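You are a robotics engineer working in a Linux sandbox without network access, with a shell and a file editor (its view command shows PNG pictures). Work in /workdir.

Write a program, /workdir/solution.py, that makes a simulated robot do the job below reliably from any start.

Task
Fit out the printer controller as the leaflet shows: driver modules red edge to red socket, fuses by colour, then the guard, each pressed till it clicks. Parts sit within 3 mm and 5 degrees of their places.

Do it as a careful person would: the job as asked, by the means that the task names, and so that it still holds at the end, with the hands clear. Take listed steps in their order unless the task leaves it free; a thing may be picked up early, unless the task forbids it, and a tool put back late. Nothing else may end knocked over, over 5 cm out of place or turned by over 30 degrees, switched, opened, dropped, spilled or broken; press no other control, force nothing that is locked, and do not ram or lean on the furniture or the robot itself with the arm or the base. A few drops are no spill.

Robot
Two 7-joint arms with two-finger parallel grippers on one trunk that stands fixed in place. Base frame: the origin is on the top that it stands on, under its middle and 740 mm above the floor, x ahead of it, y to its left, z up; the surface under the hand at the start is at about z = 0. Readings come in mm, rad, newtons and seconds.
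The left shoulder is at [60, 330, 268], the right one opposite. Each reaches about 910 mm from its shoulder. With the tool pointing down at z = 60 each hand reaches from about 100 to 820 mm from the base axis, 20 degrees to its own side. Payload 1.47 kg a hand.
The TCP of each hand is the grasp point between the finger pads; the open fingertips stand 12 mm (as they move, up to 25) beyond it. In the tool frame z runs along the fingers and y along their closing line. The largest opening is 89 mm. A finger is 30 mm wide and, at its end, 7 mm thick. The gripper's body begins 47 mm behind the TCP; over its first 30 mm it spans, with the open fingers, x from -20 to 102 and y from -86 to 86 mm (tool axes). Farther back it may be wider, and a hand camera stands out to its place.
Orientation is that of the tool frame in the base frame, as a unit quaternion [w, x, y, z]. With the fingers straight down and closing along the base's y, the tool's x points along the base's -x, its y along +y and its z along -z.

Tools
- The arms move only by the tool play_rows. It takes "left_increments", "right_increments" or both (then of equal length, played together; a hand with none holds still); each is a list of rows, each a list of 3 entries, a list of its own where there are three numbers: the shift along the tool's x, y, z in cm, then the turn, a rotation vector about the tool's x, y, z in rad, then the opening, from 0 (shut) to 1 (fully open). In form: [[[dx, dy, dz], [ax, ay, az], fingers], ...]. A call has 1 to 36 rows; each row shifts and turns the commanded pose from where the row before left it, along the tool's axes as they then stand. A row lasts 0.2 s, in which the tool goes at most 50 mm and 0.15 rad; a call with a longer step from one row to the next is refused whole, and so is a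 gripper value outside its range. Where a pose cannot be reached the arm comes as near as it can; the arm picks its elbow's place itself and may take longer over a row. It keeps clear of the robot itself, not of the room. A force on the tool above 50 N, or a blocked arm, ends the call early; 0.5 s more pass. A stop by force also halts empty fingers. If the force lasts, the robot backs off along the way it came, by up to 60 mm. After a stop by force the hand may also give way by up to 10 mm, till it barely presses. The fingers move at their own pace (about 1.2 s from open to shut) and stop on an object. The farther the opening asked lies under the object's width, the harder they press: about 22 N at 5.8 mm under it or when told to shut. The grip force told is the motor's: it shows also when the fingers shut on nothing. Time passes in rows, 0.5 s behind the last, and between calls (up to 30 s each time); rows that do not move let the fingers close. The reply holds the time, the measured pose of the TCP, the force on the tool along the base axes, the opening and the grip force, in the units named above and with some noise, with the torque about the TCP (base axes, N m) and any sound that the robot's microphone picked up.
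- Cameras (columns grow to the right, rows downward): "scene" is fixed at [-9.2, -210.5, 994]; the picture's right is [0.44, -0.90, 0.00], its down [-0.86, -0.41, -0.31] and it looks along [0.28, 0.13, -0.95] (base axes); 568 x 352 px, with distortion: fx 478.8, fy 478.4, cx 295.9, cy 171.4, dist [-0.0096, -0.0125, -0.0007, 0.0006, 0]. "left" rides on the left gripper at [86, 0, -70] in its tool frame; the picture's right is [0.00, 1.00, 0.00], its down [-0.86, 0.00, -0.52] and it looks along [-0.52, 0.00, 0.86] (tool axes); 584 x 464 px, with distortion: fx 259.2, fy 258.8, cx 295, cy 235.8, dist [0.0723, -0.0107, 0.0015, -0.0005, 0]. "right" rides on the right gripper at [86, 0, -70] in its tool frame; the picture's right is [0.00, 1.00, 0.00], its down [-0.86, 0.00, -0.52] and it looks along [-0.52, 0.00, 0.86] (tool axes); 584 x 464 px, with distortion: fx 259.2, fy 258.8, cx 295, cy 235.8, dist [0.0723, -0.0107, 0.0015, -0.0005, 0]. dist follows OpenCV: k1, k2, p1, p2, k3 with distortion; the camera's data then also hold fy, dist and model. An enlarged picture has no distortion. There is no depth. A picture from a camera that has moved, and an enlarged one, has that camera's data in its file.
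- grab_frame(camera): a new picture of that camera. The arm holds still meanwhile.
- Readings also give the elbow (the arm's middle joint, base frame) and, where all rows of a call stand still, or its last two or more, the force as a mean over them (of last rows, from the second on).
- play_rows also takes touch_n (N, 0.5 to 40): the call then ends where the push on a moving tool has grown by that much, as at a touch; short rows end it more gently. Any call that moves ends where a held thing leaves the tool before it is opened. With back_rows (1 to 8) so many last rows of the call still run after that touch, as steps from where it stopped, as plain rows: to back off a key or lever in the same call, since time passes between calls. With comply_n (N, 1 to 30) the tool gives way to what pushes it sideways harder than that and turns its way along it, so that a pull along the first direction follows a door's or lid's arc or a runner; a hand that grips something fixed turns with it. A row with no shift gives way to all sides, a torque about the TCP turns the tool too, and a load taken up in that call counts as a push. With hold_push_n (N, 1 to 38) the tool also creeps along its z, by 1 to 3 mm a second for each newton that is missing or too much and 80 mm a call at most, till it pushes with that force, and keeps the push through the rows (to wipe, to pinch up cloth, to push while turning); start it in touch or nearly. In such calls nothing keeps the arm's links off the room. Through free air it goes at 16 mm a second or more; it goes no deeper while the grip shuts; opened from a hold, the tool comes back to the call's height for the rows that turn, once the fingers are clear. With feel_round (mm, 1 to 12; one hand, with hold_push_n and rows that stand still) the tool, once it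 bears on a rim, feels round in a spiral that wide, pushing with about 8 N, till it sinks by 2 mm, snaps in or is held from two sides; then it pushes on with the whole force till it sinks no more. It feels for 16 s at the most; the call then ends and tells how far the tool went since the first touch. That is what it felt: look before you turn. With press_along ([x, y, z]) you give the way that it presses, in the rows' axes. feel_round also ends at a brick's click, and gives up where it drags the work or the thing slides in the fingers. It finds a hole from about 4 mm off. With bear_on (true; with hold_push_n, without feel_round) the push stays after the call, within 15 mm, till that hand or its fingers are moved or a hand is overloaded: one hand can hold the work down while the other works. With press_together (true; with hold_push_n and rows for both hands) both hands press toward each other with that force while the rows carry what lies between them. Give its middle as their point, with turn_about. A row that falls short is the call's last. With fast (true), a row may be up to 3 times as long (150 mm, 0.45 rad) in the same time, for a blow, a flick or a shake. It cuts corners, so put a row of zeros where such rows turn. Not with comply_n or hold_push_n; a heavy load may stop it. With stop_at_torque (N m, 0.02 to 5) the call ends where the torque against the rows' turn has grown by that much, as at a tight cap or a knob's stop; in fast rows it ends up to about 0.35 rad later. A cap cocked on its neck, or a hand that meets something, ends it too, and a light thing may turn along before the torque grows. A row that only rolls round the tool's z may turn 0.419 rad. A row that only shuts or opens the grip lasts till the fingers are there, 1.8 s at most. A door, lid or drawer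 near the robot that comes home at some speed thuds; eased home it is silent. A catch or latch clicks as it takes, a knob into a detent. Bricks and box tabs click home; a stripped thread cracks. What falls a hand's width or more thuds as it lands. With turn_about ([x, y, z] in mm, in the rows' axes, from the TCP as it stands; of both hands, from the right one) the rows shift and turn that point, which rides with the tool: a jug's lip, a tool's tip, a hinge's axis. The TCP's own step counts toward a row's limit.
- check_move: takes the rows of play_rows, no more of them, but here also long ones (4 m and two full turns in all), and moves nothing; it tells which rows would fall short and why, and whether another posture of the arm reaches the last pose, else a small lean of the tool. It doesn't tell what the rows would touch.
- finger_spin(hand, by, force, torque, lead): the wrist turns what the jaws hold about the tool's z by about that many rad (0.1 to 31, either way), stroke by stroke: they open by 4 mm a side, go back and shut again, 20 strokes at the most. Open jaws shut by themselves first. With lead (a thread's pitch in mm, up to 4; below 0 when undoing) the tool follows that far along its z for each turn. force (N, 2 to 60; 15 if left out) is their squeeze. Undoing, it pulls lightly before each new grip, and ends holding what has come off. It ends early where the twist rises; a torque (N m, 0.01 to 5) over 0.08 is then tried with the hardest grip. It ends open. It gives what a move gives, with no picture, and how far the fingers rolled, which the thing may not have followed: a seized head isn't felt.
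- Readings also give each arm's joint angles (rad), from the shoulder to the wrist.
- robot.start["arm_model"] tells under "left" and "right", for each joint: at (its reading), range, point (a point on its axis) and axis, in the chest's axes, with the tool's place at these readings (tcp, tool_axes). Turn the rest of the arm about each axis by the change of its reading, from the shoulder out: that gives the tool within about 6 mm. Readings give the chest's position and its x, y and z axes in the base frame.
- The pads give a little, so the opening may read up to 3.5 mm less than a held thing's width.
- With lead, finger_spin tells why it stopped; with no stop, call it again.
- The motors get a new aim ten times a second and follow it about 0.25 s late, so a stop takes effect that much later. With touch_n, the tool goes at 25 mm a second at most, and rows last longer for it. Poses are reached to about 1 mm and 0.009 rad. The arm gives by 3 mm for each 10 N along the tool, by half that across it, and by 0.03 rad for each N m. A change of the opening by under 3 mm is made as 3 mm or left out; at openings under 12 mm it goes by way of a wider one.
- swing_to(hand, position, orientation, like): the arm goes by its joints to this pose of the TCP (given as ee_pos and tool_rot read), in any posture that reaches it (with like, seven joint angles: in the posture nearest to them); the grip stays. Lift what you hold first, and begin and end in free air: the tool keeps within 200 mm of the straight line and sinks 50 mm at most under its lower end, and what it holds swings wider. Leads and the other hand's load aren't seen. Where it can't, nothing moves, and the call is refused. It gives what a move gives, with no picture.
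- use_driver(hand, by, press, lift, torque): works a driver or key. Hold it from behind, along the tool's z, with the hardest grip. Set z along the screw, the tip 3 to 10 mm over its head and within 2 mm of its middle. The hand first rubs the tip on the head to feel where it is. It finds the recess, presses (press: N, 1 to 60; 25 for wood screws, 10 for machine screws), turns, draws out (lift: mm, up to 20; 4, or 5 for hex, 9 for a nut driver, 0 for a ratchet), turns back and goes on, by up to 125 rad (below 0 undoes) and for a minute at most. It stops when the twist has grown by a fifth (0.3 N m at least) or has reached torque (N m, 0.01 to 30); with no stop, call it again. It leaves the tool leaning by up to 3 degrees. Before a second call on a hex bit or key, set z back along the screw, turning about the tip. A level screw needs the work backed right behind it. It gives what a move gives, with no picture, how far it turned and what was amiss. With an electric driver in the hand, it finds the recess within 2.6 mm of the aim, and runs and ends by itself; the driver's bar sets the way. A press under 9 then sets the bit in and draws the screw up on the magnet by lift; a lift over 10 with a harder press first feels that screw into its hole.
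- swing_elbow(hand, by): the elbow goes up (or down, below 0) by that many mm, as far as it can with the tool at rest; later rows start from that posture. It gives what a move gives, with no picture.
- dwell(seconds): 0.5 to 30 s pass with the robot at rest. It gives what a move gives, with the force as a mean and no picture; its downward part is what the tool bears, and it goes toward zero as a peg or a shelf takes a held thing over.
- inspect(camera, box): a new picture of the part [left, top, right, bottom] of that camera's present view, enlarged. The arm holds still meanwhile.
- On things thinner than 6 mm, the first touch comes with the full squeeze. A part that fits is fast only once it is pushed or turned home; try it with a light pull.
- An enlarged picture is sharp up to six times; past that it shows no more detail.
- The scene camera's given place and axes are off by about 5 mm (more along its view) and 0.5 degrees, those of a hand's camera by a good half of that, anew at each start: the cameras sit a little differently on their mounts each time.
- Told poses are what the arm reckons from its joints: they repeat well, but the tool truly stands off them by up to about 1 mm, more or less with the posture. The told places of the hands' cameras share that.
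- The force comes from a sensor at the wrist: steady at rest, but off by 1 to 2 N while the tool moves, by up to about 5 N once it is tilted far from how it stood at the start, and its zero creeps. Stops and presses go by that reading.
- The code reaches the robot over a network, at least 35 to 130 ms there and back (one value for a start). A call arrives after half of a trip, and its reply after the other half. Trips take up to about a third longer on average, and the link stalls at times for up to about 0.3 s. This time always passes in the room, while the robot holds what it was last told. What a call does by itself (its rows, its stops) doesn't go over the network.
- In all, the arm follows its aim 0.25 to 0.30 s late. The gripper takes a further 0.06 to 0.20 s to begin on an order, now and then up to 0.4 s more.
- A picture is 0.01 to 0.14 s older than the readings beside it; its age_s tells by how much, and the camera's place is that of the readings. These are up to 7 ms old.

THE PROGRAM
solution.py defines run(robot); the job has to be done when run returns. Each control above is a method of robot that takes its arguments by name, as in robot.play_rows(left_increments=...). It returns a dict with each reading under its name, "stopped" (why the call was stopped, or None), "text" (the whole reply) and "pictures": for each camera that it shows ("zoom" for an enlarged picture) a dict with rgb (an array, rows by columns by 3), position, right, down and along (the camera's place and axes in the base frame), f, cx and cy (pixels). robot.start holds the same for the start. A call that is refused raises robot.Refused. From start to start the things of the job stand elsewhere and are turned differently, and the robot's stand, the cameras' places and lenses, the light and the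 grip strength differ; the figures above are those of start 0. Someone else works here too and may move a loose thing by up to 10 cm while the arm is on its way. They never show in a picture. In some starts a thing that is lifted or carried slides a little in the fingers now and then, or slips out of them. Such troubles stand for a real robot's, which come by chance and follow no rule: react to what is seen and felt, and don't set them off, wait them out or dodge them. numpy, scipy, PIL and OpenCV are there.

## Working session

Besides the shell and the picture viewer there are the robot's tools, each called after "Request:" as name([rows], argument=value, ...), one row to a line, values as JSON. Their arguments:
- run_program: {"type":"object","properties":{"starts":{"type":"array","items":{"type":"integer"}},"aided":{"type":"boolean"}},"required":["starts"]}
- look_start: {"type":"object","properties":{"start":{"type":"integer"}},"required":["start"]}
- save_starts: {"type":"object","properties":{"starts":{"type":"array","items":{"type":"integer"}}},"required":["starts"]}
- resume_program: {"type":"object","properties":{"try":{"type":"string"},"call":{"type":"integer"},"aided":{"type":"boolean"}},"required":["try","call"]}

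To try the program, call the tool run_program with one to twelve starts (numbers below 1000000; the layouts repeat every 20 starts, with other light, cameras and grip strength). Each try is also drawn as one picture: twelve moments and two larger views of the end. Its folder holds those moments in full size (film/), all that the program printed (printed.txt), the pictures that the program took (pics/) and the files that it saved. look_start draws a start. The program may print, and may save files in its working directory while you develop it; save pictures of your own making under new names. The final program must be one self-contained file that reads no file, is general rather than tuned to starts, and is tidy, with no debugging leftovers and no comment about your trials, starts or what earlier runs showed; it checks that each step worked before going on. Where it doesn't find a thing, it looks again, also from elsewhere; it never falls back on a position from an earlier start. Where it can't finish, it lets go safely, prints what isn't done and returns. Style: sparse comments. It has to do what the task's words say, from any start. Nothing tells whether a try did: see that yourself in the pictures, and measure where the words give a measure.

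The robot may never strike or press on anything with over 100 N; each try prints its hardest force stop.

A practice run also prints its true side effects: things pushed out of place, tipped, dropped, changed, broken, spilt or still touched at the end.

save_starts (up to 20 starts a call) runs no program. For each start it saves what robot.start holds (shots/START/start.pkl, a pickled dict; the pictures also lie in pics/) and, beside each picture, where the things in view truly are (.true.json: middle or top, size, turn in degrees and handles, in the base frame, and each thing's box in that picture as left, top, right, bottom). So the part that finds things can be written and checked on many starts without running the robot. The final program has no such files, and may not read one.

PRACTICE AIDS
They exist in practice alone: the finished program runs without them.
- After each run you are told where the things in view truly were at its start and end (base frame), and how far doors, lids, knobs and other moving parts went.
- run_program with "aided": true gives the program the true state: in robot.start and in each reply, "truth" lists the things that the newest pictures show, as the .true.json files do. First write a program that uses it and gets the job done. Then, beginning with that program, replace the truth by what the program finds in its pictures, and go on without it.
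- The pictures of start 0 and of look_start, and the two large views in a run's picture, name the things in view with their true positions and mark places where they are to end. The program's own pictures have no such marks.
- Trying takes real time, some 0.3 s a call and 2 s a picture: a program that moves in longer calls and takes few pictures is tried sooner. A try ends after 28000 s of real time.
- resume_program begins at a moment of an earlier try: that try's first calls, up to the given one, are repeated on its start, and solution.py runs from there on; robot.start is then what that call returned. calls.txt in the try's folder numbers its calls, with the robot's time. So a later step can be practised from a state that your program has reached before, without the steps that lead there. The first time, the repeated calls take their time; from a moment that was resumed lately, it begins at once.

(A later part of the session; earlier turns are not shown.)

```bash
cd /workdir/dev; cat p4_arm.py p5_task.py
```

```text
# ---------------------------------------------------------------- arms

DOWN = np.diag([-1.0, 1, -1])
LENS, SIGHT = np.array([86.0, 0, -70]), unit(np.array([-0.518, 0, 0.8555]))
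MOUNT = pose(np.c_[Y, np.cross(SIGHT, Y), SIGHT], LENS)
WIDEST = 88.9


def fingertip(width):
    """How far the fingertips stand beyond the TCP."""
    return (55 ** 2 - (width / 2 - 9) ** 2) ** 0.5 - 29.5


def finger_boxes(width, opening):
    """The room that the fingers take up between two openings."""
    tip = fingertip(width)
    return np.array([box for side in (-1, 1) for box in (
        [0, side * ((width + opening) / 4 + 3.5), tip - 19, 15, (opening - width) / 4 + 3.5, 19],
        [0, side * (opening / 2 + 11), tip - 27, 9, 4.5, 20])])


def hand_boxes(width, opening):
    return np.vstack([finger_boxes(width, opening), [0, 0, -41, 24, opening / 2 + 46, 37],
                      [62, 0, -76, 42, 30, 17], [0, 0, -165, 45, 58, 88]])


def sight_boxes(width):
    """What the hand's own camera sees of the hand."""
    return np.vstack([finger_boxes(width, width)] + [[0, side * (width / 2 + 27), -44, 19, 19, 34] for side in (-1, 1)])


class Arm:
    def __init__(self, robot, side):
        self.robot, self.side, self.sign = robot, side, 1 if side == "left" else -1
        self.shoulder = np.array([60, 330 * self.sign, 268])
        self.mount, self.gains, self.opening, self.clicks = MOUNT, None, WIDEST, 0
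        self.read(robot.start)
        self.aim = self.pose

    def read(self, reply):
        self.reply, self.stopped = reply, reply.get("stopped")
        value = {key[len(self.side) + 1:]: reply[key] for key in reply if key.startswith(self.side + "_")}
        self.pose = pose(Rotation.from_quat(np.roll(value["tool_rot"], -1)).as_matrix(), value["ee_pos"])
        self.width, self.force, self.joints = value["width"], np.array(value["wrist_force"]), value["joint angles"]
        self.clicks += "snap" in str(reply.get("heard"))

    @property
    def gripping(self):
        return self.width > self.opening + 1.5

    @property
    def twisted(self):
        return self.pose[2, 2] < -0.95 and (self.joints[5] < 0.15 or max(np.abs(self.joints)[[2, 4]]) > 1.4)

    def heading(self, points):
        out = points - self.shoulder
        return np.arctan2(out[..., 1], out[..., 0])

    def posture(self, tools):
        """The tool's lean as a rotation vector, and its twist: 0 with the camera away from the shoulder."""
        lean = align(-Z, tools[..., :3, 2])
        side = np.einsum("...ji,...j->...i", lean, tools[..., :3, 0])
        twist = np.arctan2(side[..., 1], side[..., 0]) - self.heading(tools[..., :3, 3])
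        return turn_vector(lean), (twist + np.pi) % (2 * np.pi) - np.pi

    def tool(self, points, twist, lean=0 * Z):
        return pose(turn(lean) @ turn(np.multiply.outer(self.heading(points) + twist + np.pi, Z)) @ DOWN, points)

    def clearance(self, tools, boxes, obstacles, cap=3.0):
        """As clearance, with the wrist, which stands out towards the shoulder."""
        back = tools[:, :3, 3] - 247 * tools[:, :3, 2]
        inward = unit((self.shoulder - back) * (1, 1, 0)) @ EYE
        inward = np.einsum("nij,nj->ni", align(-Z, tools[:, :3, 2]), inward)
        wrists = pose(tools[:, :3, :3], back + 76 * inward)
        return np.minimum(clearance(tools, boxes, obstacles, cap),
                          clearance(wrists, np.array([[0, 0, 0, 48, 48, 48.0]]), obstacles, cap))

    def rows(self, goals, step, swing):
        rows, T = [], self.aim
        for goal in goals:
            way, spin = goal[:3, 3] - T[:3, 3], turn_vector(T[:3, :3].T @ goal[:3, :3])
            n = int(max(norm(way) / step, norm(spin) / swing)) + 1
            for k in range(n):
                R = T[:3, :3] @ turn(spin * k / n)
                rows.append([(way @ R / n / 10).tolist(), (spin / n).tolist(), self.opening / WIDEST])
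            T = goal
        return rows

    def still(self, count):
        return [[[0, 0, 0], [0, 0, 0], self.opening / WIDEST]] * count

    def play(self, rows, **options):
        for k in range(0, len(rows), 36):
            self.read(self.robot.play_rows(**{self.side + "_increments": rows[k:k + 36]}, **options))
            if self.stopped:
                break
        return not self.stopped

    def move(self, *goals, step=40, swing=0.14, **options):
        """Plays rows through the goals. The aim follows the pose that the robot was told to hold."""
        start = self.aim
        self.play(self.rows(goals, step, swing) + self.still(2), **options)
        self.aim = goals[-1]
        if self.stopped:
            way = unit(goals[-1][:3, 3] - start[:3, 3])
            self.aim = shift(way * (way @ (self.pose - self.aim)[:3, 3])) @ self.aim
        off, turned = apart(self.aim, self.pose)
        if "the measured one" in str(self.stopped) or (off > 1.8 or turned > 0.9) and (self.stopped or norm(self.force) < 6):
            self.aim = self.pose
        return not self.stopped and off < 9

    def press(self, force, rows, **options):
        """Pushes along the fingers and tells whether something clicked."""
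        clicks = self.clicks
        self.play(self.still(rows), hold_push_n=force, **options)
        self.aim = self.pose
        return self.clicks > clicks

    def jaws(self, opening):
        self.opening = float(np.clip(opening, 0, WIDEST))
        return self.play(self.still(4))

    def swing(self, goal):
        """Goes to the goal by the joints, into the posture with the elbow up and the wrist straight."""
        self.read(self.robot.swing_to(hand=self.side, position=goal[:3, 3].tolist(),
                                      orientation=np.roll(Rotation.from_matrix(goal[:3, :3]).as_quat(), 1).tolist(),
                                      like=[-float(self.heading(goal[:3, 3])), -0.3, 0, 2, 0, 1.3, 0]))
        self.aim = self.pose

    def reaches(self, *goals):
        reply = self.robot.check_move(**{self.side + "_increments": self.rows(goals, 400, 0.8)})
        return not reply.get(self.side + " hand would fall short")

    def zoom(self, point, span):
        """An enlarged picture that spans about that many mm round the point."""
        eye = self.pose @ self.mount
        q = apply(inv(eye), point)
        size = np.array([584, 464])
        half = np.clip(span / 2 / q[2] * 259 / 232, 1 / 6, 0.84) * size / 2
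        flat = q[:2] / q[2]
        middle = np.clip(flat * (1 + 0.07 * min(flat @ flat, 1.5)) * 259 + size / 2, half, size - half)
        box = np.r_[middle - half, middle + half].round().astype(int).tolist()
        picture = self.robot.inspect(camera=self.side, box=box)["pictures"]["zoom"]
        if self.gains is None:
            self.gains = balance(View(picture, eye, 1, []))
        return View(picture, eye, self.gains, [(self.pose, sight_boxes(self.width))])


def calibrate(tools, sightings):
    """The camera's mount and the controller's pose, from its poses as seen from several tool poses."""
    points = grid((-60, 60), (-30, 30), (0, 9))
    first = tools[0] @ MOUNT @ sightings[0]

    def unpack(x):
        return MOUNT @ pose(turn(x[3:6] / 100), x[:3]), nudge(first, x[6:] / (1, 1, 1, 100, 100, 100), 0 * Z)

    def misses(x):
        mount, T = unpack(x)
        gaps = [apply(at @ mount @ seen, points) - apply(T, points) for at, seen in zip(tools, sightings)]
        return np.r_[np.ravel(gaps) / 0.5, x[:3] / 3, x[3:6] / 1.2, (T - LYING[CONTROLLER])[2] * (300, 300, 0, 3)]

    fit = least_squares(misses, np.zeros(12), loss="soft_l1")
    return *unpack(fit.x), np.sqrt(np.mean(fit.fun[:-10] ** 2)) / 2


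# ---------------------------------------------------------------- grips

Grip = collections.namedtuple("Grip", "hold opening pose")


@functools.cache
def grips(model, index):
    """For one of the model's holds: poses of the part in the tool frame, and how poor each grip is."""
    hold = model.holds[index]
    tip, spins = fingertip(hold.size[hold.axis]), turn(np.outer(rad(np.arange(0, 360, 5)), Y))
    turns = np.concatenate([spins, HALF_TURN[:3, :3] @ spins]) @ align(EYE[hold.axis], Y)
    offsets = grid((-15, -12, -9, -5, 0, 5, 9, 12, 15), [0], tip - np.arange(-5, 11, 0.75))
    face = grid(*[[0] if k == hold.axis else np.linspace(-0.45, 0.45, 8) for k in range(3)]) * hold.size
    face = (face @ turns.transpose(0, 2, 1))[:, None] + offsets[:, None]
    patch = ramp(np.minimum(15 - np.abs(face[..., 0]), tip - face[..., 2]), 0, 2.2).mean(-1)
    poses = pose(turns[:, None], offsets - (turns @ hold.centre)[:, None])
    costs = hold.cost + 1.5 * (1 - patch) ** 2 + 0.002 * offsets[:, 0] ** 2 + 0.01 * (tip - offsets[:, 2])
    return poses[patch > 0.18], costs[patch > 0.18]


def backed_off(tools, by):
    """The tool poses moved as nearly upwards as the plane of the pads allows."""
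    closing = tools[..., :3, 1]
    return shift(unit(Z - closing * closing[..., 2:]) * by) @ tools


def centred(T, hold):
    """A part's pose in the tool frame after the jaws have squared and centred it."""
    axis = T[:3, hold.axis]
    T = nudge(T, np.r_[0, 0, 0, turn_vector(align(axis, Y * np.sign(axis[1])))], hold.centre)
    return shift(-Y * apply(T, hold.centre)[1]) @ T


def levelled(T, hold):
    """A part's pose with a hold's axis made level, where it nearly is: the jaws will square it."""
    axis = T[:3, hold.axis]
    return nudge(T, np.r_[0, 0, 0, turn_vector(align(axis, axis * (1, 1, abs(axis[2]) > 0.14)))], hold.centre)


# ---------------------------------------------------------------- the job

class Trouble(Exception):
    """Something is not as planned or as last seen."""


STATIONS = {"left": [(270, 0, -120), (330, 250, 0), (330, -160, 0), (400, 60, 90), (240, 180, -90)],
            "right": [(290, -340, 150), (330, -520, 0), (330, -170, 60), (400, -380, -60)]}
PARKING = {"left": (260, 600, 340), "right": (230, -660, 340)}


class Scene:
    """What is known of the table, and how an arm moves over it and looks at it."""

    def __init__(self, robot):
        self.left, self.right = Arm(robot, "left"), Arm(robot, "right")
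        self.arm, self.big, self.loose, self.fitted, self.held = self.right, {}, [], {}, None

    def things(self):
        return [*self.big.values(), *self.loose, *self.fitted.values()]

    def obstacles(self, without=None):
        return [TABLE] + [(t.pose, t.model.bulk) for t in self.things() if t is not without]

    def sights(self, views, thing=None):
        """The views with all other things in the way."""
        shapes = [t.shape for t in self.things() + [self.held] if t and t is not thing]
        return [view.past(shapes) for view in views]

    def missing(self):
        """The models of the parts for the arm at work that are not accounted for."""
        models = collections.Counter(model for model, _ in STEPS if (model is GUARD) == (self.arm is self.right))
        return list(models - collections.Counter(thing.model for thing in self.things() + [self.held] if thing))

    def route(self, start, goal, load=None):
        """Tool poses that lead from over one pose to over another, above all that stands on the table."""
        arm, share = self.arm, np.linspace(0, 1, 25)
        (lean, twist), (last_lean, last_twist) = arm.posture(start), arm.posture(goal)
        line = arm.tool(start[:3, 3] + np.outer(share, (goal - start)[:3, 3]),
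                        twist + share * (last_twist - twist), lean + np.outer(share, last_lean - lean))
        hand = hand_boxes(0, arm.opening + 10)
        load = load or self.held
        low = lowest(line, hand)
        if load:
            low = np.minimum(low, lowest(line @ load.local, load.model.bulk))
        obstacles = [thing.shape for thing in self.big.values()]
        for floor in (95, 140, 200, 290) if LEAFLET in self.big else (290,):
            way = raised(line, np.maximum(floor - low, 0))
            if arm.clearance(way, hand, obstacles, 15).min() > 14 and (
                    not load or clearance(way @ load.local, load.model.bulk, obstacles, 15).min() > 14):
                return list(way[::3])
        return None

    def go(self, *goals, **options):
        if not self.arm.move(*goals, **options):
            raise Trouble(f"the {self.arm.side} arm was stopped: {self.arm.stopped or 'out of reach'}")

    def untwist(self):
        """Brings a wrist that has flipped over back to its usual posture, high above the table."""
        arm = self.arm
        if arm.twisted:
            high = shift((340, 280 * arm.sign, 400) - arm.aim[:3, 3]) @ arm.aim
            for way in ([raised(arm.aim, 400 - arm.aim[2, 3])], self.route(arm.aim, high)):
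                if way and arm.reaches(*way):
                    self.go(*way)
                    return arm.swing(arm.tool(high[:3, 3], 0))

    def travel(self, goal):
        """Goes to the goal, feeling its way where that lies low. False if there is no way there."""
        self.untwist()
        way = self.route(self.arm.aim, goal)
        if not way or not self.arm.reaches(*way, goal):
            return False
        self.go(*way, step=30 if self.held else 45)
        if apart(way[-1], goal)[0] > 0.5:
            self.go(goal, step=5, touch_n=5)
        return True

    def use(self, arm):
        """Parks the arm at work and takes up the other."""
        if arm is not self.arm:
            self.arm.opening = WIDEST
            spot = np.array(PARKING[self.arm.side], float)
            if not any(self.travel(self.arm.tool(spot, rad(twist))) for twist in (90 * -self.arm.sign, 0, 90 * self.arm.sign)):
                raise Trouble(f"the {self.arm.side} arm cannot get out of the way")
            self.arm = arm

    def glimpses(self, point, span, distance, thing=None):
        """Pictures of a point from one side after another."""
        arm, shapes = self.arm, [t.shape for t in self.things() if t is not thing]
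        if not self.held:
            arm.opening = WIDEST
        for twist in rad([-95, 10, 110, -45, 60, -140, 145]) * arm.sign:
            goal = arm.tool(point, twist) @ shift(-LENS - SIGHT * distance)
            way = unit(apply(goal, LENS) - point)
            if first_hit((point + 10 * way)[None], way[None], shapes)[0] > distance and self.travel(goal):
                yield arm.zoom(point, span)

    def overviews(self):
        """Wide pictures from one station after another, once the big things have been found in them."""
        arm, views = self.arm, []
        unseen = [CONTROLLER, LEAFLET, BOARD] if arm is self.left else [CONTROLLER]
        for x, y, twist in STATIONS[arm.side]:
            if self.travel(arm.tool(np.array([x, y, 330.0]), rad(twist))):
                views += [arm.zoom((x, y + side * arm.sign, 0), 380) for side in (130, -150)]
                for model in list(unseen):
                    others = [thing.shape for thing in self.big.values() if thing.model not in unseen]
                    T, share = locate(model, [view.past(others) for view in views])
                    if share > 0.45:
                        self.big.setdefault(model, Thing(model, T)).pose = T
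                        unseen.remove(model)
                if not unseen:
                    yield views
        if unseen:
            raise Trouble(f"the {unseen[0].name} is not to be seen")

    def sight_controller(self, view):
        controller = self.big[CONTROLLER]
        views = self.sights([view], controller)
        T = climb(CONTROLLER, controller.pose, views, UPRIGHT * (2, 2, 2, 0, 0, 0.015))[0]
        T = refit(CONTROLLER, T, views, UPRIGHT * (1, 1, 2, 0, 0, 0.01), 0.75, 4,
                  reaches=(4, 3, 2, 1.3, 0.8, 0.5), free=UPRIGHT)[0]
        return fit_edges(CONTROLLER, T, views, (1, 0.7, 0.5, 0.5, 0.5))

    def calibrate(self):
        """Finds how the hand's camera sits on its mount by looking at the controller from several sides."""
        next(self.overviews())
        arm, controller, tools, sightings = self.arm, self.big[CONTROLLER], [], []
        for view in self.glimpses(controller.centre, 170, 215, controller):
            T, share = self.sight_controller(view)
            if share > 0.6:
                tools.append(arm.pose)
                sightings.append(inv(view.pose) @ T)
            if len(tools) >= 3:
                mount, T, scatter = calibrate(tools, sightings)
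                if scatter < 0.15 * len(tools):
                    arm.mount, controller.pose = mount, T
                    return
        raise Trouble("the controller does not look the same from all sides")

    def coloured(self):
        """The known shapes whose colours could be taken for a part's."""
        return [(t.pose, grown(t.model.solid[2 * (t.model is CONTROLLER):], 6 if t.model is LEAFLET else 2))
                for t in self.things() + [self.held] if t and t.model is not BOARD]

    def examine(self, near):
        """Measures the part that lies near a point and adds it to the loose ones."""
        views, models = [], self.missing()
        for view in self.glimpses(near, 1.15 * max(model.span for model in models), 215):
            views += self.sights([view])
            if len(views) < 2:
                continue
            seen = spots(views, {model.colour for model in models}, near, self.coloured())
            finds = {model: find_part(model, seen[model.colour], views) for model in models if model.colour in seen}
            if not finds and len(views) > 2:
                return False
            model = max(finds, key=lambda model: merit(finds[model]), default=None)
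            if model and finds[model][1] > max(0.9 - 0.1 * len(views), 0.4):
                self.loose.append(Thing(model, finds[model][0]))
                return True
        return False

    def survey(self, model):
        """Forgets the loose parts and finds them anew, looking on till one of the model is among them."""
        self.loose, visited = [], []
        colours = ["orange"] if model is GUARD else ["blue", "gold", "red"]
        for views in self.overviews():
            ground = [TABLE, self.big[BOARD].shape, self.big[CONTROLLER].shape]
            while self.missing() and len(visited) < 20:
                blobs = [blob for view in views for blob in view.blobs(colours, self.coloured(), ground)
                         if all(norm(blob[1] - point) > 9 for point in visited)]
                if not blobs:
                    break
                visited.append(max(blobs, key=lambda blob: blob[0])[1])
                self.examine(visited[-1])
            if any(thing.model is model for thing in self.loose):
                return
        raise Trouble(f"no {model.name} is to be seen")
```

```bash
cd /workdir/dev; cat p6_job.py; cat x_common.py x6.py x7.py
```

```text
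SEAT, STAND, LAY = AIMS = "seat", "stand", "lay"
SPOTS = {"left": grid(np.arange(300, 481, 45), np.arange(150, 421, 45), [0]),
         "right": grid(np.arange(240, 421, 45), np.arange(-600, -350, 45), [0])}
Plan = collections.namedtuple("Plan", "part grip aims")


class Planner(Scene):
    """Chooses grips and places. A part that cannot go straight to its seat is stood up or laid out first."""

    doubt = 0.01

    def free_spot(self, without=None):
        spots, others = SPOTS[self.arm.side], [t.shape for t in self.things() if t is not without]
        room = clearance(pose(EYE, spots), np.array([[0, 0, 20, 1, 1, 20.0]]), others, 170)
        return spots[(room - 0.3 * norm(spots - spots.mean(0), axis=1) + rng.normal(0, 4, len(spots))).argmax()]

    def places(self, model, seat, aim, without=None):
        """Poses in which a part may be left."""
        if aim == SEAT:
            return self.big[CONTROLLER].pose @ shift(seat) @ np.array(model.turns)
        if aim == STAND and "fuse" in model.name:
            poses = np.array([self.big[BOARD].pose @ shift(stand) @ T for stand in STANDS for T in model.turns])
            others = [t.shape for t in self.things() if t is not without]
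            return poses[clearance(raised(poses, 7), grown(model.solid, 2), others) > -1.6]
        middle, poses = self.free_spot(without), []
        for R in [EYE] if aim == STAND else model.rests:
            for heading in rad([-125, -90, -55, 55, 90, 125] if aim == STAND else [-100, -80, 80, 100]):
                T = pose(turn(Z * (self.arm.heading(middle) + heading - np.arctan2(R[1, 2], R[0, 2]))) @ R, middle)
                poses.append(raised(T, -lowest(T, model.solid)))
        return np.array(poses)

    def strain(self, tools, hand, obstacles, steepest):
        """How awkward and tight each tool pose is; inf where it will not do."""
        lean, twist = self.arm.posture(tools)
        lean, twist = np.degrees(norm(lean, axis=-1)), np.degrees(np.abs(twist))
        costs = np.where((lean < steepest) & (twist < 155), 0.2 * (lean / 60) ** 2 + 0.2 * (twist / 155) ** 4, np.inf)
        for rise, least, weight in ((0, 0, 0.01), (2.5, 0.8, 0.2), (10, 0.8, 0.05), (25, 0.8, 0.05)):
            ok = np.isfinite(costs)
            gaps = self.arm.clearance(backed_off(tools[ok], rise), hand, obstacles)
            costs[ok] += np.where(gaps > least, weight * (3 - gaps), np.inf)
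        return costs

    def options(self, part, seat, aim):
        """Grips by which a loose part can be picked up and left as aimed: cost, part, grip and place."""
        model, obstacles = part.model, self.obstacles(part)
        places, steepest = self.places(model, seat, aim, part), 6 if aim == SEAT else 62
        for (index, hold), (spare, extra) in itertools.product(enumerate(model.holds), ((9, 0), (4.5, 0.3))):
            if aim == SEAT and not hold.for_pressing or not len(places):
                continue
            poses, costs = grips(model, index)
            width = hold.size[hold.axis]
            hand = hand_boxes(width, width + spare)
            ok = (places[:, 2, :3] @ poses[:, 2, :3].T).min(0) < -np.cos(rad(steepest))
            poses, costs = poses[ok], costs[ok] + extra
            picks = levelled(part.pose, hold) @ inv(poses)
            costs = costs + self.strain(picks, hand, obstacles + [(part.pose, hold.keep_off)], 62)
            best = np.argsort(costs + rng.normal(0, 0.05, len(costs)))[:min(120, np.isfinite(costs).sum())]
            tools = (places[:, None] @ inv(poses[best])).reshape(-1, 4, 4)
            total = costs[best] + self.strain(tools, hand, obstacles, steepest).reshape(len(places), -1)
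            if aim == STAND and "fuse" in model.name:
                total += 0.5 * ramp(angle(tools[:, :3, :3] @ (LENS - 25 * Z), Z), 35, 70).reshape(total.shape)
            for p, g in np.argwhere(np.isfinite(total)):
                yield total[p, g], part, Grip(hold, width + spare, poses[best[g]]), places[p]

    def plan(self, parts, seat, aims):
        """The part and grip that get furthest towards the seat and that the arm can carry out."""
        arm = self.arm
        self.untwist()
        for k, aim in enumerate(aims):
            options = [option for part in parts for option in self.options(part, seat, aim)]
            options.sort(key=lambda option: option[0] + rng.normal(0, self.doubt))
            refused = np.zeros((0, 2, 4, 4))
            for cost, part, grip, place in options:
                if cost > 2.4 and aim != aims[-1] or len(refused) > 25:
                    break
                pick, put = both = np.stack([levelled(part.pose, grip.hold), place]) @ inv(grip.pose)
                if (np.abs((refused - both) * (60, 60, 60, 1)).max((1, 2, 3)) < 20).any():
                    continue
                arm.opening = grip.opening
                there, on = self.route(arm.aim, pick), self.route(pick, put, Thing(part.model, grip.pose))
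                if there and on and arm.reaches(*there, pick, *on, put):
                    return Plan(part, grip, aims[k:])
                refused = np.concatenate([refused, both[None]])
        return None


class Job(Planner):
    """Picks, carries, sets down and presses, and checks each step."""

    course, stale = None, False

    def steer(self, goal, within=0.4):
        """Moves to a near goal. The joints stick a little, so a miss is mended by going up and down again."""
        self.go(goal, step=4, touch_n=4)
        for _ in range(5):
            miss = (goal - self.arm.pose)[:3, 3] * (1, 1, 0)
            if norm(miss) > within:
                aim = shift(0.4 * miss) @ self.arm.aim
                self.go(raised(aim, 5), aim, step=2.6)

    def sink(self, goal):
        """Moves slowly to the goal or to a touch, and eases off till the hand barely presses."""
        arm, rest = self.arm, self.arm.force[2]
        arm.move(goal, step=1, touch_n=3.5)
        for _ in range(3):
            if arm.force[2] - rest > 0.7:
                arm.move(raised(arm.aim, (arm.force[2] - rest) / 2.5), step=1)

    def pick(self, plan):
        arm, part, grip = self.arm, plan.part, plan.grip
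        model, hold, arm.opening = part.model, grip.hold, grip.opening
        if not self.travel(backed_off(levelled(part.pose, hold) @ inv(grip.pose), 25)):
            raise Trouble(f"there is no way to the {model.name}")
        views = self.sights([arm.zoom(part.centre, 0.75 * model.span)], part)
        T, share = track(model, part.pose, views, LEVEL * (2, 2, 0, 0, 0, 0.05))
        if share < 0.45 or apart(T, part.pose, model.centre)[0] > 3:
            raise Trouble(f"the {model.name} is no longer where it was")
        part.pose = T
        goal, width = levelled(part.pose, hold) @ inv(grip.pose), hold.size[hold.axis]
        fingers = finger_boxes(grip.opening, grip.opening)
        to_touch = clearance(backed_off(goal, -2)[None], fingers, self.obstacles(part))[0] < -0.2
        self.steer(backed_off(goal, 10), 0.6)
        self.sink(backed_off(arm.aim, -apart(arm.pose, goal)[0] - 3.5 * to_touch))
        if apart(arm.pose, goal)[0] > 4.2 or (arm.pose - goal)[2, 3] > 2.5:
            raise Trouble(f"the fingers met something on their way to the {model.name}")
        arm.jaws(width - 10)
        if not -3 < arm.width - width < 1.5:
            raise Trouble(f"the fingers did not close squarely on the {model.name}")
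        self.loose.remove(part)
        self.held, self.course = Thing(model, arm.pose @ centred(inv(arm.pose) @ part.pose, hold), arm), plan
        self.go(backed_off(arm.aim, 25), step=5)
        self.go(raised(arm.aim, 20), step=10)
        self.check_held()

    def look_at_held(self, lower=0):
        arm, part = self.arm, self.held
        points = [(apply(part.pose, point), span) for point, span in part.model.sights]
        return [arm.zoom(point - Z * lower, span) for point, span in points if norm(point - apply(arm.pose, LENS)) < 160]

    def check_held(self, views=None):
        """Measures anew how the part lies in the fingers. It can slide and turn between the pads."""
        arm, part = self.arm, self.held
        if not arm.gripping:
            raise Trouble(f"the {part.model.name} has left the fingers")
        x, y, z = arm.pose[:3, :3].T
        slides = np.array([[*(2 * z), 0, 0, 0], [*(0.8 * x), 0, 0, 0], [0, 0, 0, *(0.08 * y)]])
        squared = arm.pose @ centred(part.local, self.course.grip.hold)
        T, share = track(part.model, squared, self.sights(views or self.look_at_held(), part), slides)
        if share < 0.42:
            raise Trouble(f"the {part.model.name} does not lie in the fingers as it should")
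        if norm(apply(T, corners(part.model.bulk)) - apply(part.pose, corners(part.model.bulk)), axis=2).max() > 0.4:
            part.pose = T

    def let_go(self):
        arm = self.arm
        arm.jaws(max(self.course.grip.opening, arm.width + 4))
        self.held = None
        self.go(backed_off(arm.aim, 25), step=5)

    def check_base(self, base, views):
        """Measures anew where the controller or the board lies."""
        T, share = refit(base.model, base.pose, self.sights(views, base), np.eye(6) * (0.8, 0.8, 0.3, 0, 0, 0.005),
                         0.6, reaches=(2, 1.3, 0.8, 0.5, 0.4), free=UPRIGHT, firmness=3)
        if share < 0.4:
            raise Trouble(f"the {base.model.name} is no longer where it was")
        base.pose = T

    def line_up(self, base, local):
        """Brings the held part just over its place on a big thing, judging both in the same pictures."""
        arm, part = self.arm, self.held
        for look in range(3):
            views = self.look_at_held(12 * (look == 0))
            self.check_held(views)
            self.check_base(base, views)
            over = raised(base.pose @ local, part.model.prongs + 3)
            if norm((over - part.pose)[:2, 3]) > 0.5 or max(apart(over, part.pose)) > 1.3:
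                goal = over @ inv(part.local)
                if apart(goal, arm.pose)[1] > 6:
                    raise Trouble(f"the {part.model.name} has turned in the fingers")
                self.steer(goal)
            elif look:
                break
        return base.pose @ local

    def height_over(self, place):
        return (self.held.pose - place)[2, 3]

    def leave(self):
        """Lets go of a part that has been set down, and sees how it has come to lie."""
        near = self.held.centre
        self.let_go()
        if not self.examine(near):
            raise Trouble("the part is not where it was set down")

    def lay(self, place):
        self.check_held()
        self.steer(raised(place, 7) @ inv(self.held.local), 2)
        self.sink(raised(self.arm.aim, -self.height_over(place) - 3))
        if self.height_over(place) > 5:
            raise Trouble(f"the {self.held.model.name} met something as it was set down")
        self.leave()

    def stand_fuse(self, place):
        board = self.big[BOARD]
        local = inv(board.pose) @ place
        for offset in (0, 0.6, -0.6, 1.2, -1.2):
            place = self.line_up(board, local @ shift(Y * offset))
            self.sink(raised(self.arm.aim, -self.height_over(place) - 0.5))
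            if self.height_over(place) < 3:
                return self.leave()
            self.go(raised(self.arm.aim, 6), step=3)
        self.course = self.course._replace(aims=[LAY])
        raise Trouble("the fuse does not go into the stand")

    def insert(self, place, seat):
        """Presses the held part into its seat and lets go."""
        arm, part, controller = self.arm, self.held, self.big[CONTROLLER]
        local, prongs = inv(controller.pose) @ place, part.model.prongs
        for _ in range(3):
            place = self.line_up(controller, local)
            self.sink(raised(arm.aim, -self.height_over(place) - 1))
            if self.height_over(place) > prongs + 4:
                break
            clicked = arm.press(20, 10, feel_round=2.5)
            if not clicked:
                self.check_held()
            if clicked or apart(part.pose, place)[0] < prongs - 3.5:
                self.fitted[seat] = Thing(part.model, place, controller)
                return self.let_go()
            self.go(raised(arm.aim, prongs + 6), step=3)
        self.course = self.course._replace(aims=self.course.aims[1:])
        raise Trouble(f"the {part.model.name} does not click home")

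    def deliver(self, seat):
        """Leaves the held part as far on its way as the grip allows."""
        arm, part = self.arm, self.held
        hand = hand_boxes(arm.width, self.course.grip.opening)
        for aim in self.course.aims:
            places = self.places(part.model, seat, aim)
            tools = places @ inv(part.local)
            costs = self.strain(raised(tools, 2.5), hand, self.obstacles(), 12 if aim == SEAT else 68)
            for k in np.argsort(costs + rng.normal(0, self.doubt, len(costs)))[:np.isfinite(costs).sum()]:
                way = self.route(arm.aim, tools[k])
                if way and arm.reaches(*way, tools[k]) and self.travel(raised(tools[k], part.model.prongs + 22)):
                    if aim == SEAT:
                        return self.insert(places[k], seat)
                    if aim == STAND and "fuse" in part.model.name:
                        return self.stand_fuse(places[k])
                    return self.lay(places[k])
        self.put_aside()

    def reach_over(self, point):
        """Brings the TCP to a point with the fingers straight down, at any twist that gets there."""
        if not any(self.travel(self.arm.tool(point, twist)) for twist in rad([0, 60, -60, 120, -120])):
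            raise Trouble(f"the {self.arm.side} arm finds no way")

    def put_aside(self):
        """Sets down by touch a part that is held in an unknown or useless way."""
        self.reach_over(self.free_spot() + Z * 70)
        self.sink(raised(self.arm.aim, -48))
        self.held.pose = self.arm.pose @ shift(Z * 20)
        self.leave()

    def take(self, model, seat):
        """Picks up a part of the model or, where none can be gripped, the loose part next to one."""
        if self.stale or not any(part.model is model for part in self.loose):
            self.survey(model)
        self.stale, parts = False, [part for part in self.loose if part.model is model]
        others = sorted((part for part in self.loose if part.model is not model),
                        key=lambda other: min(norm(other.centre - part.centre) for part in parts))
        plan = self.plan(parts, seat, [SEAT] if model is GUARD else AIMS) or self.plan(others[:1], seat, [LAY])
        if not plan:
            raise Trouble(f"the {model.name} cannot be gripped where it lies")
        self.pick(plan)

    def is_home(self, seat):
        """Measures from two sides how a part sits in its seat. One that is not there counts as loose again."""
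        part, controller, views = self.fitted[seat], self.big[CONTROLLER], []
        model, places = part.model, self.places(part.model, seat, SEAT)
        for view in self.glimpses(part.centre, 1.3 * model.span, 215, part):
            views.append(view)
            if len(views) < 2:
                continue
            self.check_base(controller, views)
            sights = self.sights(views, part)
            T, share = track(model, part.pose, sights, np.eye(6) * (0.5, 0.5, 3, 0.04, 0.04, 0.02))
            T, score = way_round(model, fit_edges(model, T, sights, (0.6, 0.4), firmness=0.3)[0], sights)
            off, turned = min((apart(T, place) for place in places), key=sum)
            if share > 0.5 and score > 0 and off < model.prongs + 1 and turned < 12:
                part.pose = T
                return off < 1.3 and turned < 2.5
            if len(views) > 3:
                break
        del self.fitted[seat]
        raise Trouble(f"the {model.name} is not in its seat")

    def secure(self, seat):
        """Makes sure that a part is home, pressing on it with the shut fingers while it is not."""
        arm, part = self.arm, self.fitted[seat]
        for _ in range(3):
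            if self.is_home(seat):
                return
            arm.opening = 0
            self.reach_over(apply(part.pose, Z * corners(part.model.solid)[..., 2].max()) + Z * (fingertip(0) + 7))
            self.sink(raised(arm.aim, -10))
            arm.press(28, 14)
            self.go(raised(arm.aim, 20), step=4)
        raise Trouble(f"the {part.model.name} does not go home")

    def back_away(self):
        """Rises clear of the table, with what the fingers still hold."""
        arm = self.arm
        arm.aim = arm.pose
        if not (self.held and arm.gripping):
            self.held = None
            arm.jaws(arm.width + 5)
        if arm.pose[2, 3] < 150:
            arm.move(backed_off(arm.aim, 25), step=5)
            arm.move(raised(arm.aim, 30), step=10)

    def recover(self, model, seat):
        """Backs away and finds the big things anew. A part that has left the fingers is first sought in its seat."""
        if self.held and self.held.model is model and not self.arm.gripping:
            self.fitted[seat] = Thing(model, self.places(model, seat, SEAT)[0], self.big[CONTROLLER])
        self.back_away()
        if self.held or seat in self.fitted:
            next(self.overviews())
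        if self.held:
            try:
                self.check_held()
            except Trouble:
                self.put_aside()

    def fit(self, model, seat):
        """Gets one part home, trying anew after each trouble. False if it has to give up."""
        troubles, unsure = 0, False
        for attempt in range(24):
            self.doubt = 0.01 + 0.02 * attempt
            try:
                if unsure:
                    self.recover(model, seat)
                unsure = False
                self.use(self.right if model is GUARD else self.left)
                if self.arm.mount is MOUNT:
                    self.calibrate()
                if seat not in self.fitted and not self.held:
                    self.take(model, seat)
                if self.held:
                    self.deliver(seat)
                if seat in self.fitted:
                    self.secure(seat)
                    return True
            except (Trouble, self.arm.robot.Refused) as trouble:
                print("trying again:", trouble)
                unsure, self.stale, troubles = True, True, troubles + 1
                if troubles > 5:
                    break
        return False




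import pickle
_n=[0]
LOG=open('log.txt','w',buffering=1) if __import__('os').getcwd()!='/workdir/dev' else __import__('sys').stdout
def keep(name,obj):
    pickle.dump(obj,open(f'{_n[0]:03d}_{name}.pkl','wb')); _n[0]+=1
class Spy:
    def __init__(s,robot): s.r=robot; s.start=robot.start; s.Refused=robot.Refused; s.truth={}; s.last=robot.start; s.n=0; s.seen={}
    def __getattr__(s,k):
        def f(**a):
            r=getattr(s.r,k)(**a); s.n+=1
            if k in('inspect','grab_frame'):
                keep('zoom',dict(s.last,**r,camera=a['camera'])); s.truth=r.get('truth')
                for t in s.truth or []: s.seen[(t['name'],tuple(t['centre']))]=t
            elif k!='check_move':
                s.last=r; side='left' if 'left_increments' in a or a.get('hand')=='left' else 'right'
                o={x:y for x,y in a.items() if 'increments' not in x}
                extra={k:v for k,v in r.items() if not k.startswith(('left','right','chest','truth','text','pictures','time','stopped','arm_model'))}
                print(f"[{s.n}] {side[0]} {len(a.get(side+'_increments',[]))} {o or ''} t={r['time']:.1f} p={r[side+'_ee_pos']} w={r[side+'_width']}/{r[side+'_grip_force']:.0f} F={r[side+'_wrist_force']} el={r[side+'_elbow'][2]:.0f} q={np.round(r[side+'_joint angles'],1).tolist()} {r['stopped'] or ''} {extra or ''}",file=LOG)
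            else:
                bad=[v for x,v in r.items() if 'fall short' in x and v]
                if bad: print(f'[{s.n}] check: {str(bad)[:200]}',file=LOG)
            return r
        return f
def show(T): return f"{T[:3,3].round(2)} r{np.degrees(turn_vector(T[:3,:3])).round(2)}"
def state(j,name='state'):
    f=lambda ts:[(t.model.name,t.pose) for t in ts]
    pickle.dump(dict(big=f(j.big.values()),loose=f(j.loose),fitted=f(j.fitted.values()),mounts={a.side:(a.mount,a.gains) for a in (j.left,j.right)}),open(name+'.pkl','wb'))
NAMES={'blue module':'blue driver module','gold module':'gold driver module','red fuse':'red blade fuse','blue fuse':'blue blade fuse','orange guard':'board guard','controller':'printer controller','board':'module board','leaflet':'controller leaflet'}
def compare(j,r):
    out=[]
    for t in j.things():
        c=apply(t.pose,corners(np.vstack([t.model.solid,t.model.glass]))).reshape(-1,3)
        l=corners(t.model.solid).reshape(-1,3); c=apply(t.pose,(l.min(0)+l.max(0))/2)
        if t.model is LEAFLET: c=apply(t.pose,[0,148.5,0])
        if t.model in (CONTROLLER,BOARD): c=t.centre
        cand=[x for x in r.seen.values() if x['name']==NAMES[t.model.name]]
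        if not cand: out.append(f'{t.model.name} ?'); continue
        x=min(cand,key=lambda x:norm(c-x['centre']))
        out.append(f"{t.model.name} {(c-x['centre']).round().astype(int).tolist()} {angle(t.pose[:3,2],Z):.0f}/{x['tilt']}")
    print('; '.join(out), '| missing',[m.name for m in j.missing()])
np.set_printoptions(suppress=True)
def trace(cls,name,fmt=lambda a,r:''):
    f=getattr(cls,name)
    def g(self,*a,**k):
        import time
        t=time.time(); print(f'> {name} z#{_n[0]}',file=LOG)
        try: r=f(self,*a,**k)
        except Trouble as e:
            if not hasattr(e,'told'): e.told=1; print(f'!!! TROUBLE in {name}: {e} z#{_n[0]-1}',file=LOG); state(self,f'trouble{_n[0]}')
            raise
        print(f'< {name} {time.time()-t:.0f}s {fmt(self,a,r)}',file=LOG); return r
    setattr(cls,name,g)
def spy_fn(name,fmt):
    f=globals()[name]
    def g(*a,**k):
        r=f(*a,**k); s=fmt(a,k,r)
        if s: print('   '+s+f' zoom#{_n[0]-1}',file=LOG)
        return r
    globals()[name]=g
_d=lambda a,f:f'{a[0].name} {f[1]:.2f} d={(apply(f[0],a[0].centre)-apply(a[1],a[0].centre)).round(2)} {apart(f[0],a[1])[1]:.1f}deg'
spy_fn('find_part',lambda a,k,f:f'find {a[0].name} {len(a[2])} {a[1].round()} {f[1]:.2f} {f[2]:.0f} tilt {angle(f[0][:3,2],Z):.0f}')
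spy_fn('refit',lambda a,k,f:'refit '+_d(a,f) if k.get('firmness')==3 else '')
spy_fn('track',lambda a,k,f:'track '+_d(a,f))
spy_fn('locate',lambda a,k,f:f'locate {a[0].name} {f[1]:.2f} {f[0][:3,3].round()}')
def fplan(j,a,r):
    state(j,f'plan{_n[0]}')
    if not r: return 'NONE'
    part,g,aim=r; l,t=j.arm.posture(part.pose@inv(g.pose))
    print(f'   grip force {j.arm.reply[j.arm.side+"_grip_force"]}',file=LOG) if 0 else 0
    return f'{part.model.name} at {part.centre.round()} tilt {angle(part.pose[:3,2],Z):.0f} -> {aim[0]} axis {g.hold.axis} w {g.hold.size[g.hold.axis]} open {g.opening} lean {np.degrees(norm(l)):.0f} twist {np.degrees(t):.0f} hold at {apply(g.pose,g.hold.centre).round(1)} phi {angle(g.pose[:3,2],-Z):.0f}'
trace(Job,'plan',fplan)
for n in ('survey','pick','deliver','insert','stand_fuse','lay','calibrate','put_aside','secure','take','recover','use'): trace(Job,n,lambda j,a,r:'')
trace(Job,'line_up',lambda j,a,r:f'miss {(r-j.held.pose)[:3,3].round(2)} {apart(r,j.held.pose)[1]:.1f}deg')
trace(Job,'check_held',lambda j,a,r:f'G {apply(j.held.local,j.course.grip.hold.centre).round(1)} turned {apart(j.held.local,j.course.grip.pose)[1]:.1f}')
trace(Job,'is_home',lambda j,a,r:f'{r} off {(j.fitted[a[0]].local[:3,3]-a[0]).round(2)} tilt {angle(j.fitted[a[0]].local[:3,2],Z):.1f}')
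_h=Job.height_over
def _ho(j,p):
    r=_h(j,p); print(f'   height {r:.2f}',file=LOG); return r
Job.height_over=_ho
WHICH=slice(4,7)
def run(robot):
    import time
    r=Spy(robot); j=Job(r); t0=time.time(); done=[]
    for model,seat in STEPS[WHICH]:
        done.append(int(j.fit(model,seat)))
        if not done[-1]: j.back_away()
    state(j)
    print(f'fitted {done}; {time.time()-t0:.0f}s real, {j.arm.reply["time"]:.0f}s sim, {_n[0]} pictures')
```

```bash
cd /workdir/dev; cat t_common.py t_parts.py t_plan.py lg.sh lg2.sh pics.py build.sh; ls ../runs
```

```text
import sys,glob,pickle,time,os
sys.path.insert(0,'/workdir/dev')
for _p in sorted(glob.glob('/workdir/dev/p[0-9]_*.py')): exec(compile(open(_p).read(),_p,'exec'))
from show import grid as mosaic, load
def L(s,name,k=0):
    f=sorted(glob.glob(f'/workdir/runs/00[56]_start{s}/*_{name}.pkl'))
    f=[x for x in f if not '005_start30' in x][k]
    r=pickle.load(open(f,'rb')); return r,list(r['pictures'].values())[0]
def start_of(s): return pickle.load(open(sorted(glob.glob(f'/workdir/runs/00[56]_start{s}/start.pkl'))[-1],'rb'))
def overlay(v,items,up=1,crop=None):
    im=cv2.resize((255*(np.clip(v.rgb,0,255)/255.)**0.7).astype(np.uint8),None,fx=up,fy=up,interpolation=cv2.INTER_CUBIC)
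    for m,T in items:
        P=apply(T,m.contour(apply(inv(T),v.eye))[0]); P=P[v.clear(P)]
        for x,y in (v.project(P)+.5)*up-.5:
            if abs(x)<5000 and abs(y)<5000: cv2.circle(im,(int(round(x)),int(round(y))),1,(0,255,255),-1)
    if crop: 
        h,w=im.shape[:2]; im=im[int(h*crop):int(h*(1-crop)),int(w*crop):int(w*(1-crop))]
    return np.ascontiguousarray(im)
exec(open('/workdir/dev/x_common.py').read())
def toolpose(r,side='left'): return pose(Rotation.from_quat(np.roll(r[side+'_tool_rot'],-1)).as_matrix(),r[side+'_ee_pos'])
def mkview(r,p=None,side='left',mount=MOUNT,gains=1.0):
    p=p or list(r['pictures'].values())[0]; T=toolpose(r,side)
    return View(p,T@mount,gains,[(T,sight_boxes(r[side+"_width"]))])
M0=MOUNT@pose(turn(rad([0.01,-0.21,0.14])),[-0.37,1.86,1.86])
MODELS={m.name:m for m in (CONTROLLER,BOARD,LEAFLET,GUARD,BLUE_MODULE,GOLD_MODULE,RED_FUSE,BLUE_FUSE)}
class Fake:
    def __init__(s,start): s.start=start
def scene_of(run,name='state',cls=None):
    d=glob.glob(f'/workdir/runs/{run}*')[0]; st=pickle.load(open(f'{d}/{name}.pkl','rb'))
    j=(cls or Scene)(Fake(load(run,0)[0])); j.arm=j.left
    for n,T in st['big']: j.big[MODELS[n]]=Thing(MODELS[n],T)
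    for a in (j.left,j.right): a.mount,a.gains=st['mounts'][a.side]
    j.found=[Thing(MODELS[n],T) for n,T in st['loose']]
    return j
def rv(j,run,i):
    r,p=load(run,i); a=j.left if r['camera']=='left' else j.right
    return mkview(r,p,a.side,a.mount,a.gains)
def truth_near(run,i,model,T):
    l=corners(model.bulk).reshape(-1,3); c=apply(T,(l.min(0)+l.max(0))/2)
    x=min([t for t in load(run,i)[0]['truth'] if 'driver' in t['name'] or 'fuse' in t['name'] or t['name']=='board guard'],key=lambda t:norm(c-t['centre']))
    good=x['name']==NAMES[model.name] and norm((c-x['centre'])-(0,0,.8))<1.8 and abs(angle(T[:3,2],Z)-x['tilt'])<3
    return good,f"{x['name']} {(c-x['centre']).round().astype(int).tolist()} {angle(T[:3,2],Z):.0f}/{x['tilt']}"
from t_common import *
import re
ims=[];lab=[]
only=os.environ.get('ONLY','')
for run in sys.argv[1:]:
    j=scene_of(run); groups={}
    for l in open(glob.glob(f'/workdir/runs/{run}*/log.txt')[0]):
        m=re.match(r'\s+find (\w+ \w+) 2 \[(.*)\].*zoom#(\d+)',l)
        if m and only in m[1]: groups.setdefault(int(m[3]),np.array(m[2].split(),float))
    for k,near in groups.items():
        j.arm=j.right if load(run,k)[0]['camera']=='right' else j.left
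        views=j.sights([rv(j,run,i) for i in (k-1,k)])
        v=views[0]; near=v.eye+v.ray(v.size/2)*215
        t0=time.time()
        seen=spots(views,{m.colour for m in j.missing()},near,j.coloured())
        finds={m:find_part(m,seen[m.colour],views) for m in j.missing() if m.colour in seen}
        if not finds: print(run,k,'nothing'); continue
        m=max(finds,key=lambda m:merit(finds[m])); T,sh,sc=finds[m]
        good,txt=truth_near(run,k,m,T)
        if not good or sh<.7 or len(sys.argv)<6: print(run,k,'ok ' if good else 'BAD',m.name,f'{sh:.2f} {sc:.0f}',txt,[f'{f[1]:.2f}' for x,f in finds.items() if x is not m],f'{time.time()-t0:.1f}s')
        if not good or sh<.7: ims+=[overlay(v,[(m,T)],2,.25) for v in views]; lab+=[f'{run} {k}']*2
if ims: mosaic(ims[:16],'/workdir/v/a.png',4,.75,labels=lab)
from t_common import *
for run in sys.argv[1:]:
    j=scene_of(run,cls=Job); j.loose=j.found
    for part in j.loose:
        seat=dict(STEPS)[part.model]; line=f'{run} {part.model.name:12s} tilt {angle(part.pose[:3,2],Z):3.0f} low {lowest(part.pose,part.model.boxes):.1f}'
        for aim in (SEAT,STAND,LAY):
            t0=time.time(); o=sorted(j.options(part,seat,aim),key=lambda o:o[0])
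            if o:
                c,_,g,p=o[0]; l,t=j.arm.posture(part.pose@inv(g.pose))
                line+=f' | {aim} {c:.2f} ax{g.hold.axis} w{g.hold.size[g.hold.axis]:.0f}+{g.opening-g.hold.size[g.hold.axis]:.0f} lean {np.degrees(norm(l)):.0f} at {apply(g.pose,g.hold.centre)[[0,2]].round()} {time.time()-t0:.1f}s'
                if aim==SEAT: break
        print(line)
#!/bin/bash
# lg.sh RUN [tail n] : compact log
f=$(ls -d /workdir/runs/$1*|head -1)/log.txt
sed -E "s/ el=[0-9]+ q=\[[^]]*\]//; s/\{'touch_n': ([0-9.]+)\}/T\1/; s/stopped in row ([0-9]+) \((left|right) hand\):/STOP\1/; s/; the commanded pose.*//; s/the left tool went since the first touch/went/" $f | grep -v '^>' | cut -c1-${W:-190}
#!/bin/bash
# without the surveys
W=${W:-150} /workdir/dev/lg.sh $1 >/dev/null
f=$(ls -d /workdir/runs/$1*|head -1)/log.txt
sed -E "s/ el=[0-9]+ q=\[[^]]*\]//; s/\{'touch_n': ([0-9.]+)\}/T\1/; s/stopped in row ([0-9]+) \((left|right) hand\):/STOP\1/; s/; the commanded pose[^{]*//; s/the (left|right) tool went since the first touch/went/; s/ the force on the tool changed by as much as was asked//; s/\{'hold_push_n': ([0-9]+)(, 'feel_round': [0-9.]+)?\}/PUSH\1/; s/ t=[0-9.]+//; s/it sank and bears again, or is held from two sides/sank/; s/ +/ /g" $f | awk '/^> survey/{s=1} /^< survey|TROUBLE/{s=0} !s' | grep -v -E '^>|check:|^< (take|deliver|pick|recover|use|lay)|\] [lr] 6 p|w=88' | cut -c1-${W:-150}
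import sys
from show import *
ims=[];lab=[]
for a in sys.argv[3:]:
    run,ids=a.split(':')
    for i in ids.split(','): ims.append(load(run,i)[1]['rgb']); lab.append(f'{run} {i}')
grid(ims,'/workdir/v/a.png',int(sys.argv[1]),float(sys.argv[2]),lab)
#!/bin/bash
# build.sh [extra files] -> /workdir/solution.py
cd /workdir/dev; cat p[0-9]_*.py "$@" > ../solution.py
002_start0
003_start0
004_start0
005_start21
005_start22
005_start23
005_start24
005_start25
005_start26
005_start27
005_start28
005_start29
005_start30
006_start30
006_start31
006_start32
006_start33
006_start34
006_start35
006_start36
006_start37
006_start38
006_start39
007_start0
008_start0
009_start0
010_start0
011_start0
012_start0
013_start0
013_start21
014_start0
014_start22
014_start23
014_start24
014_start25
014_start27
015_start0
016_start0
016_start22
016_start23
016_start24
017_start0
018_start0
```

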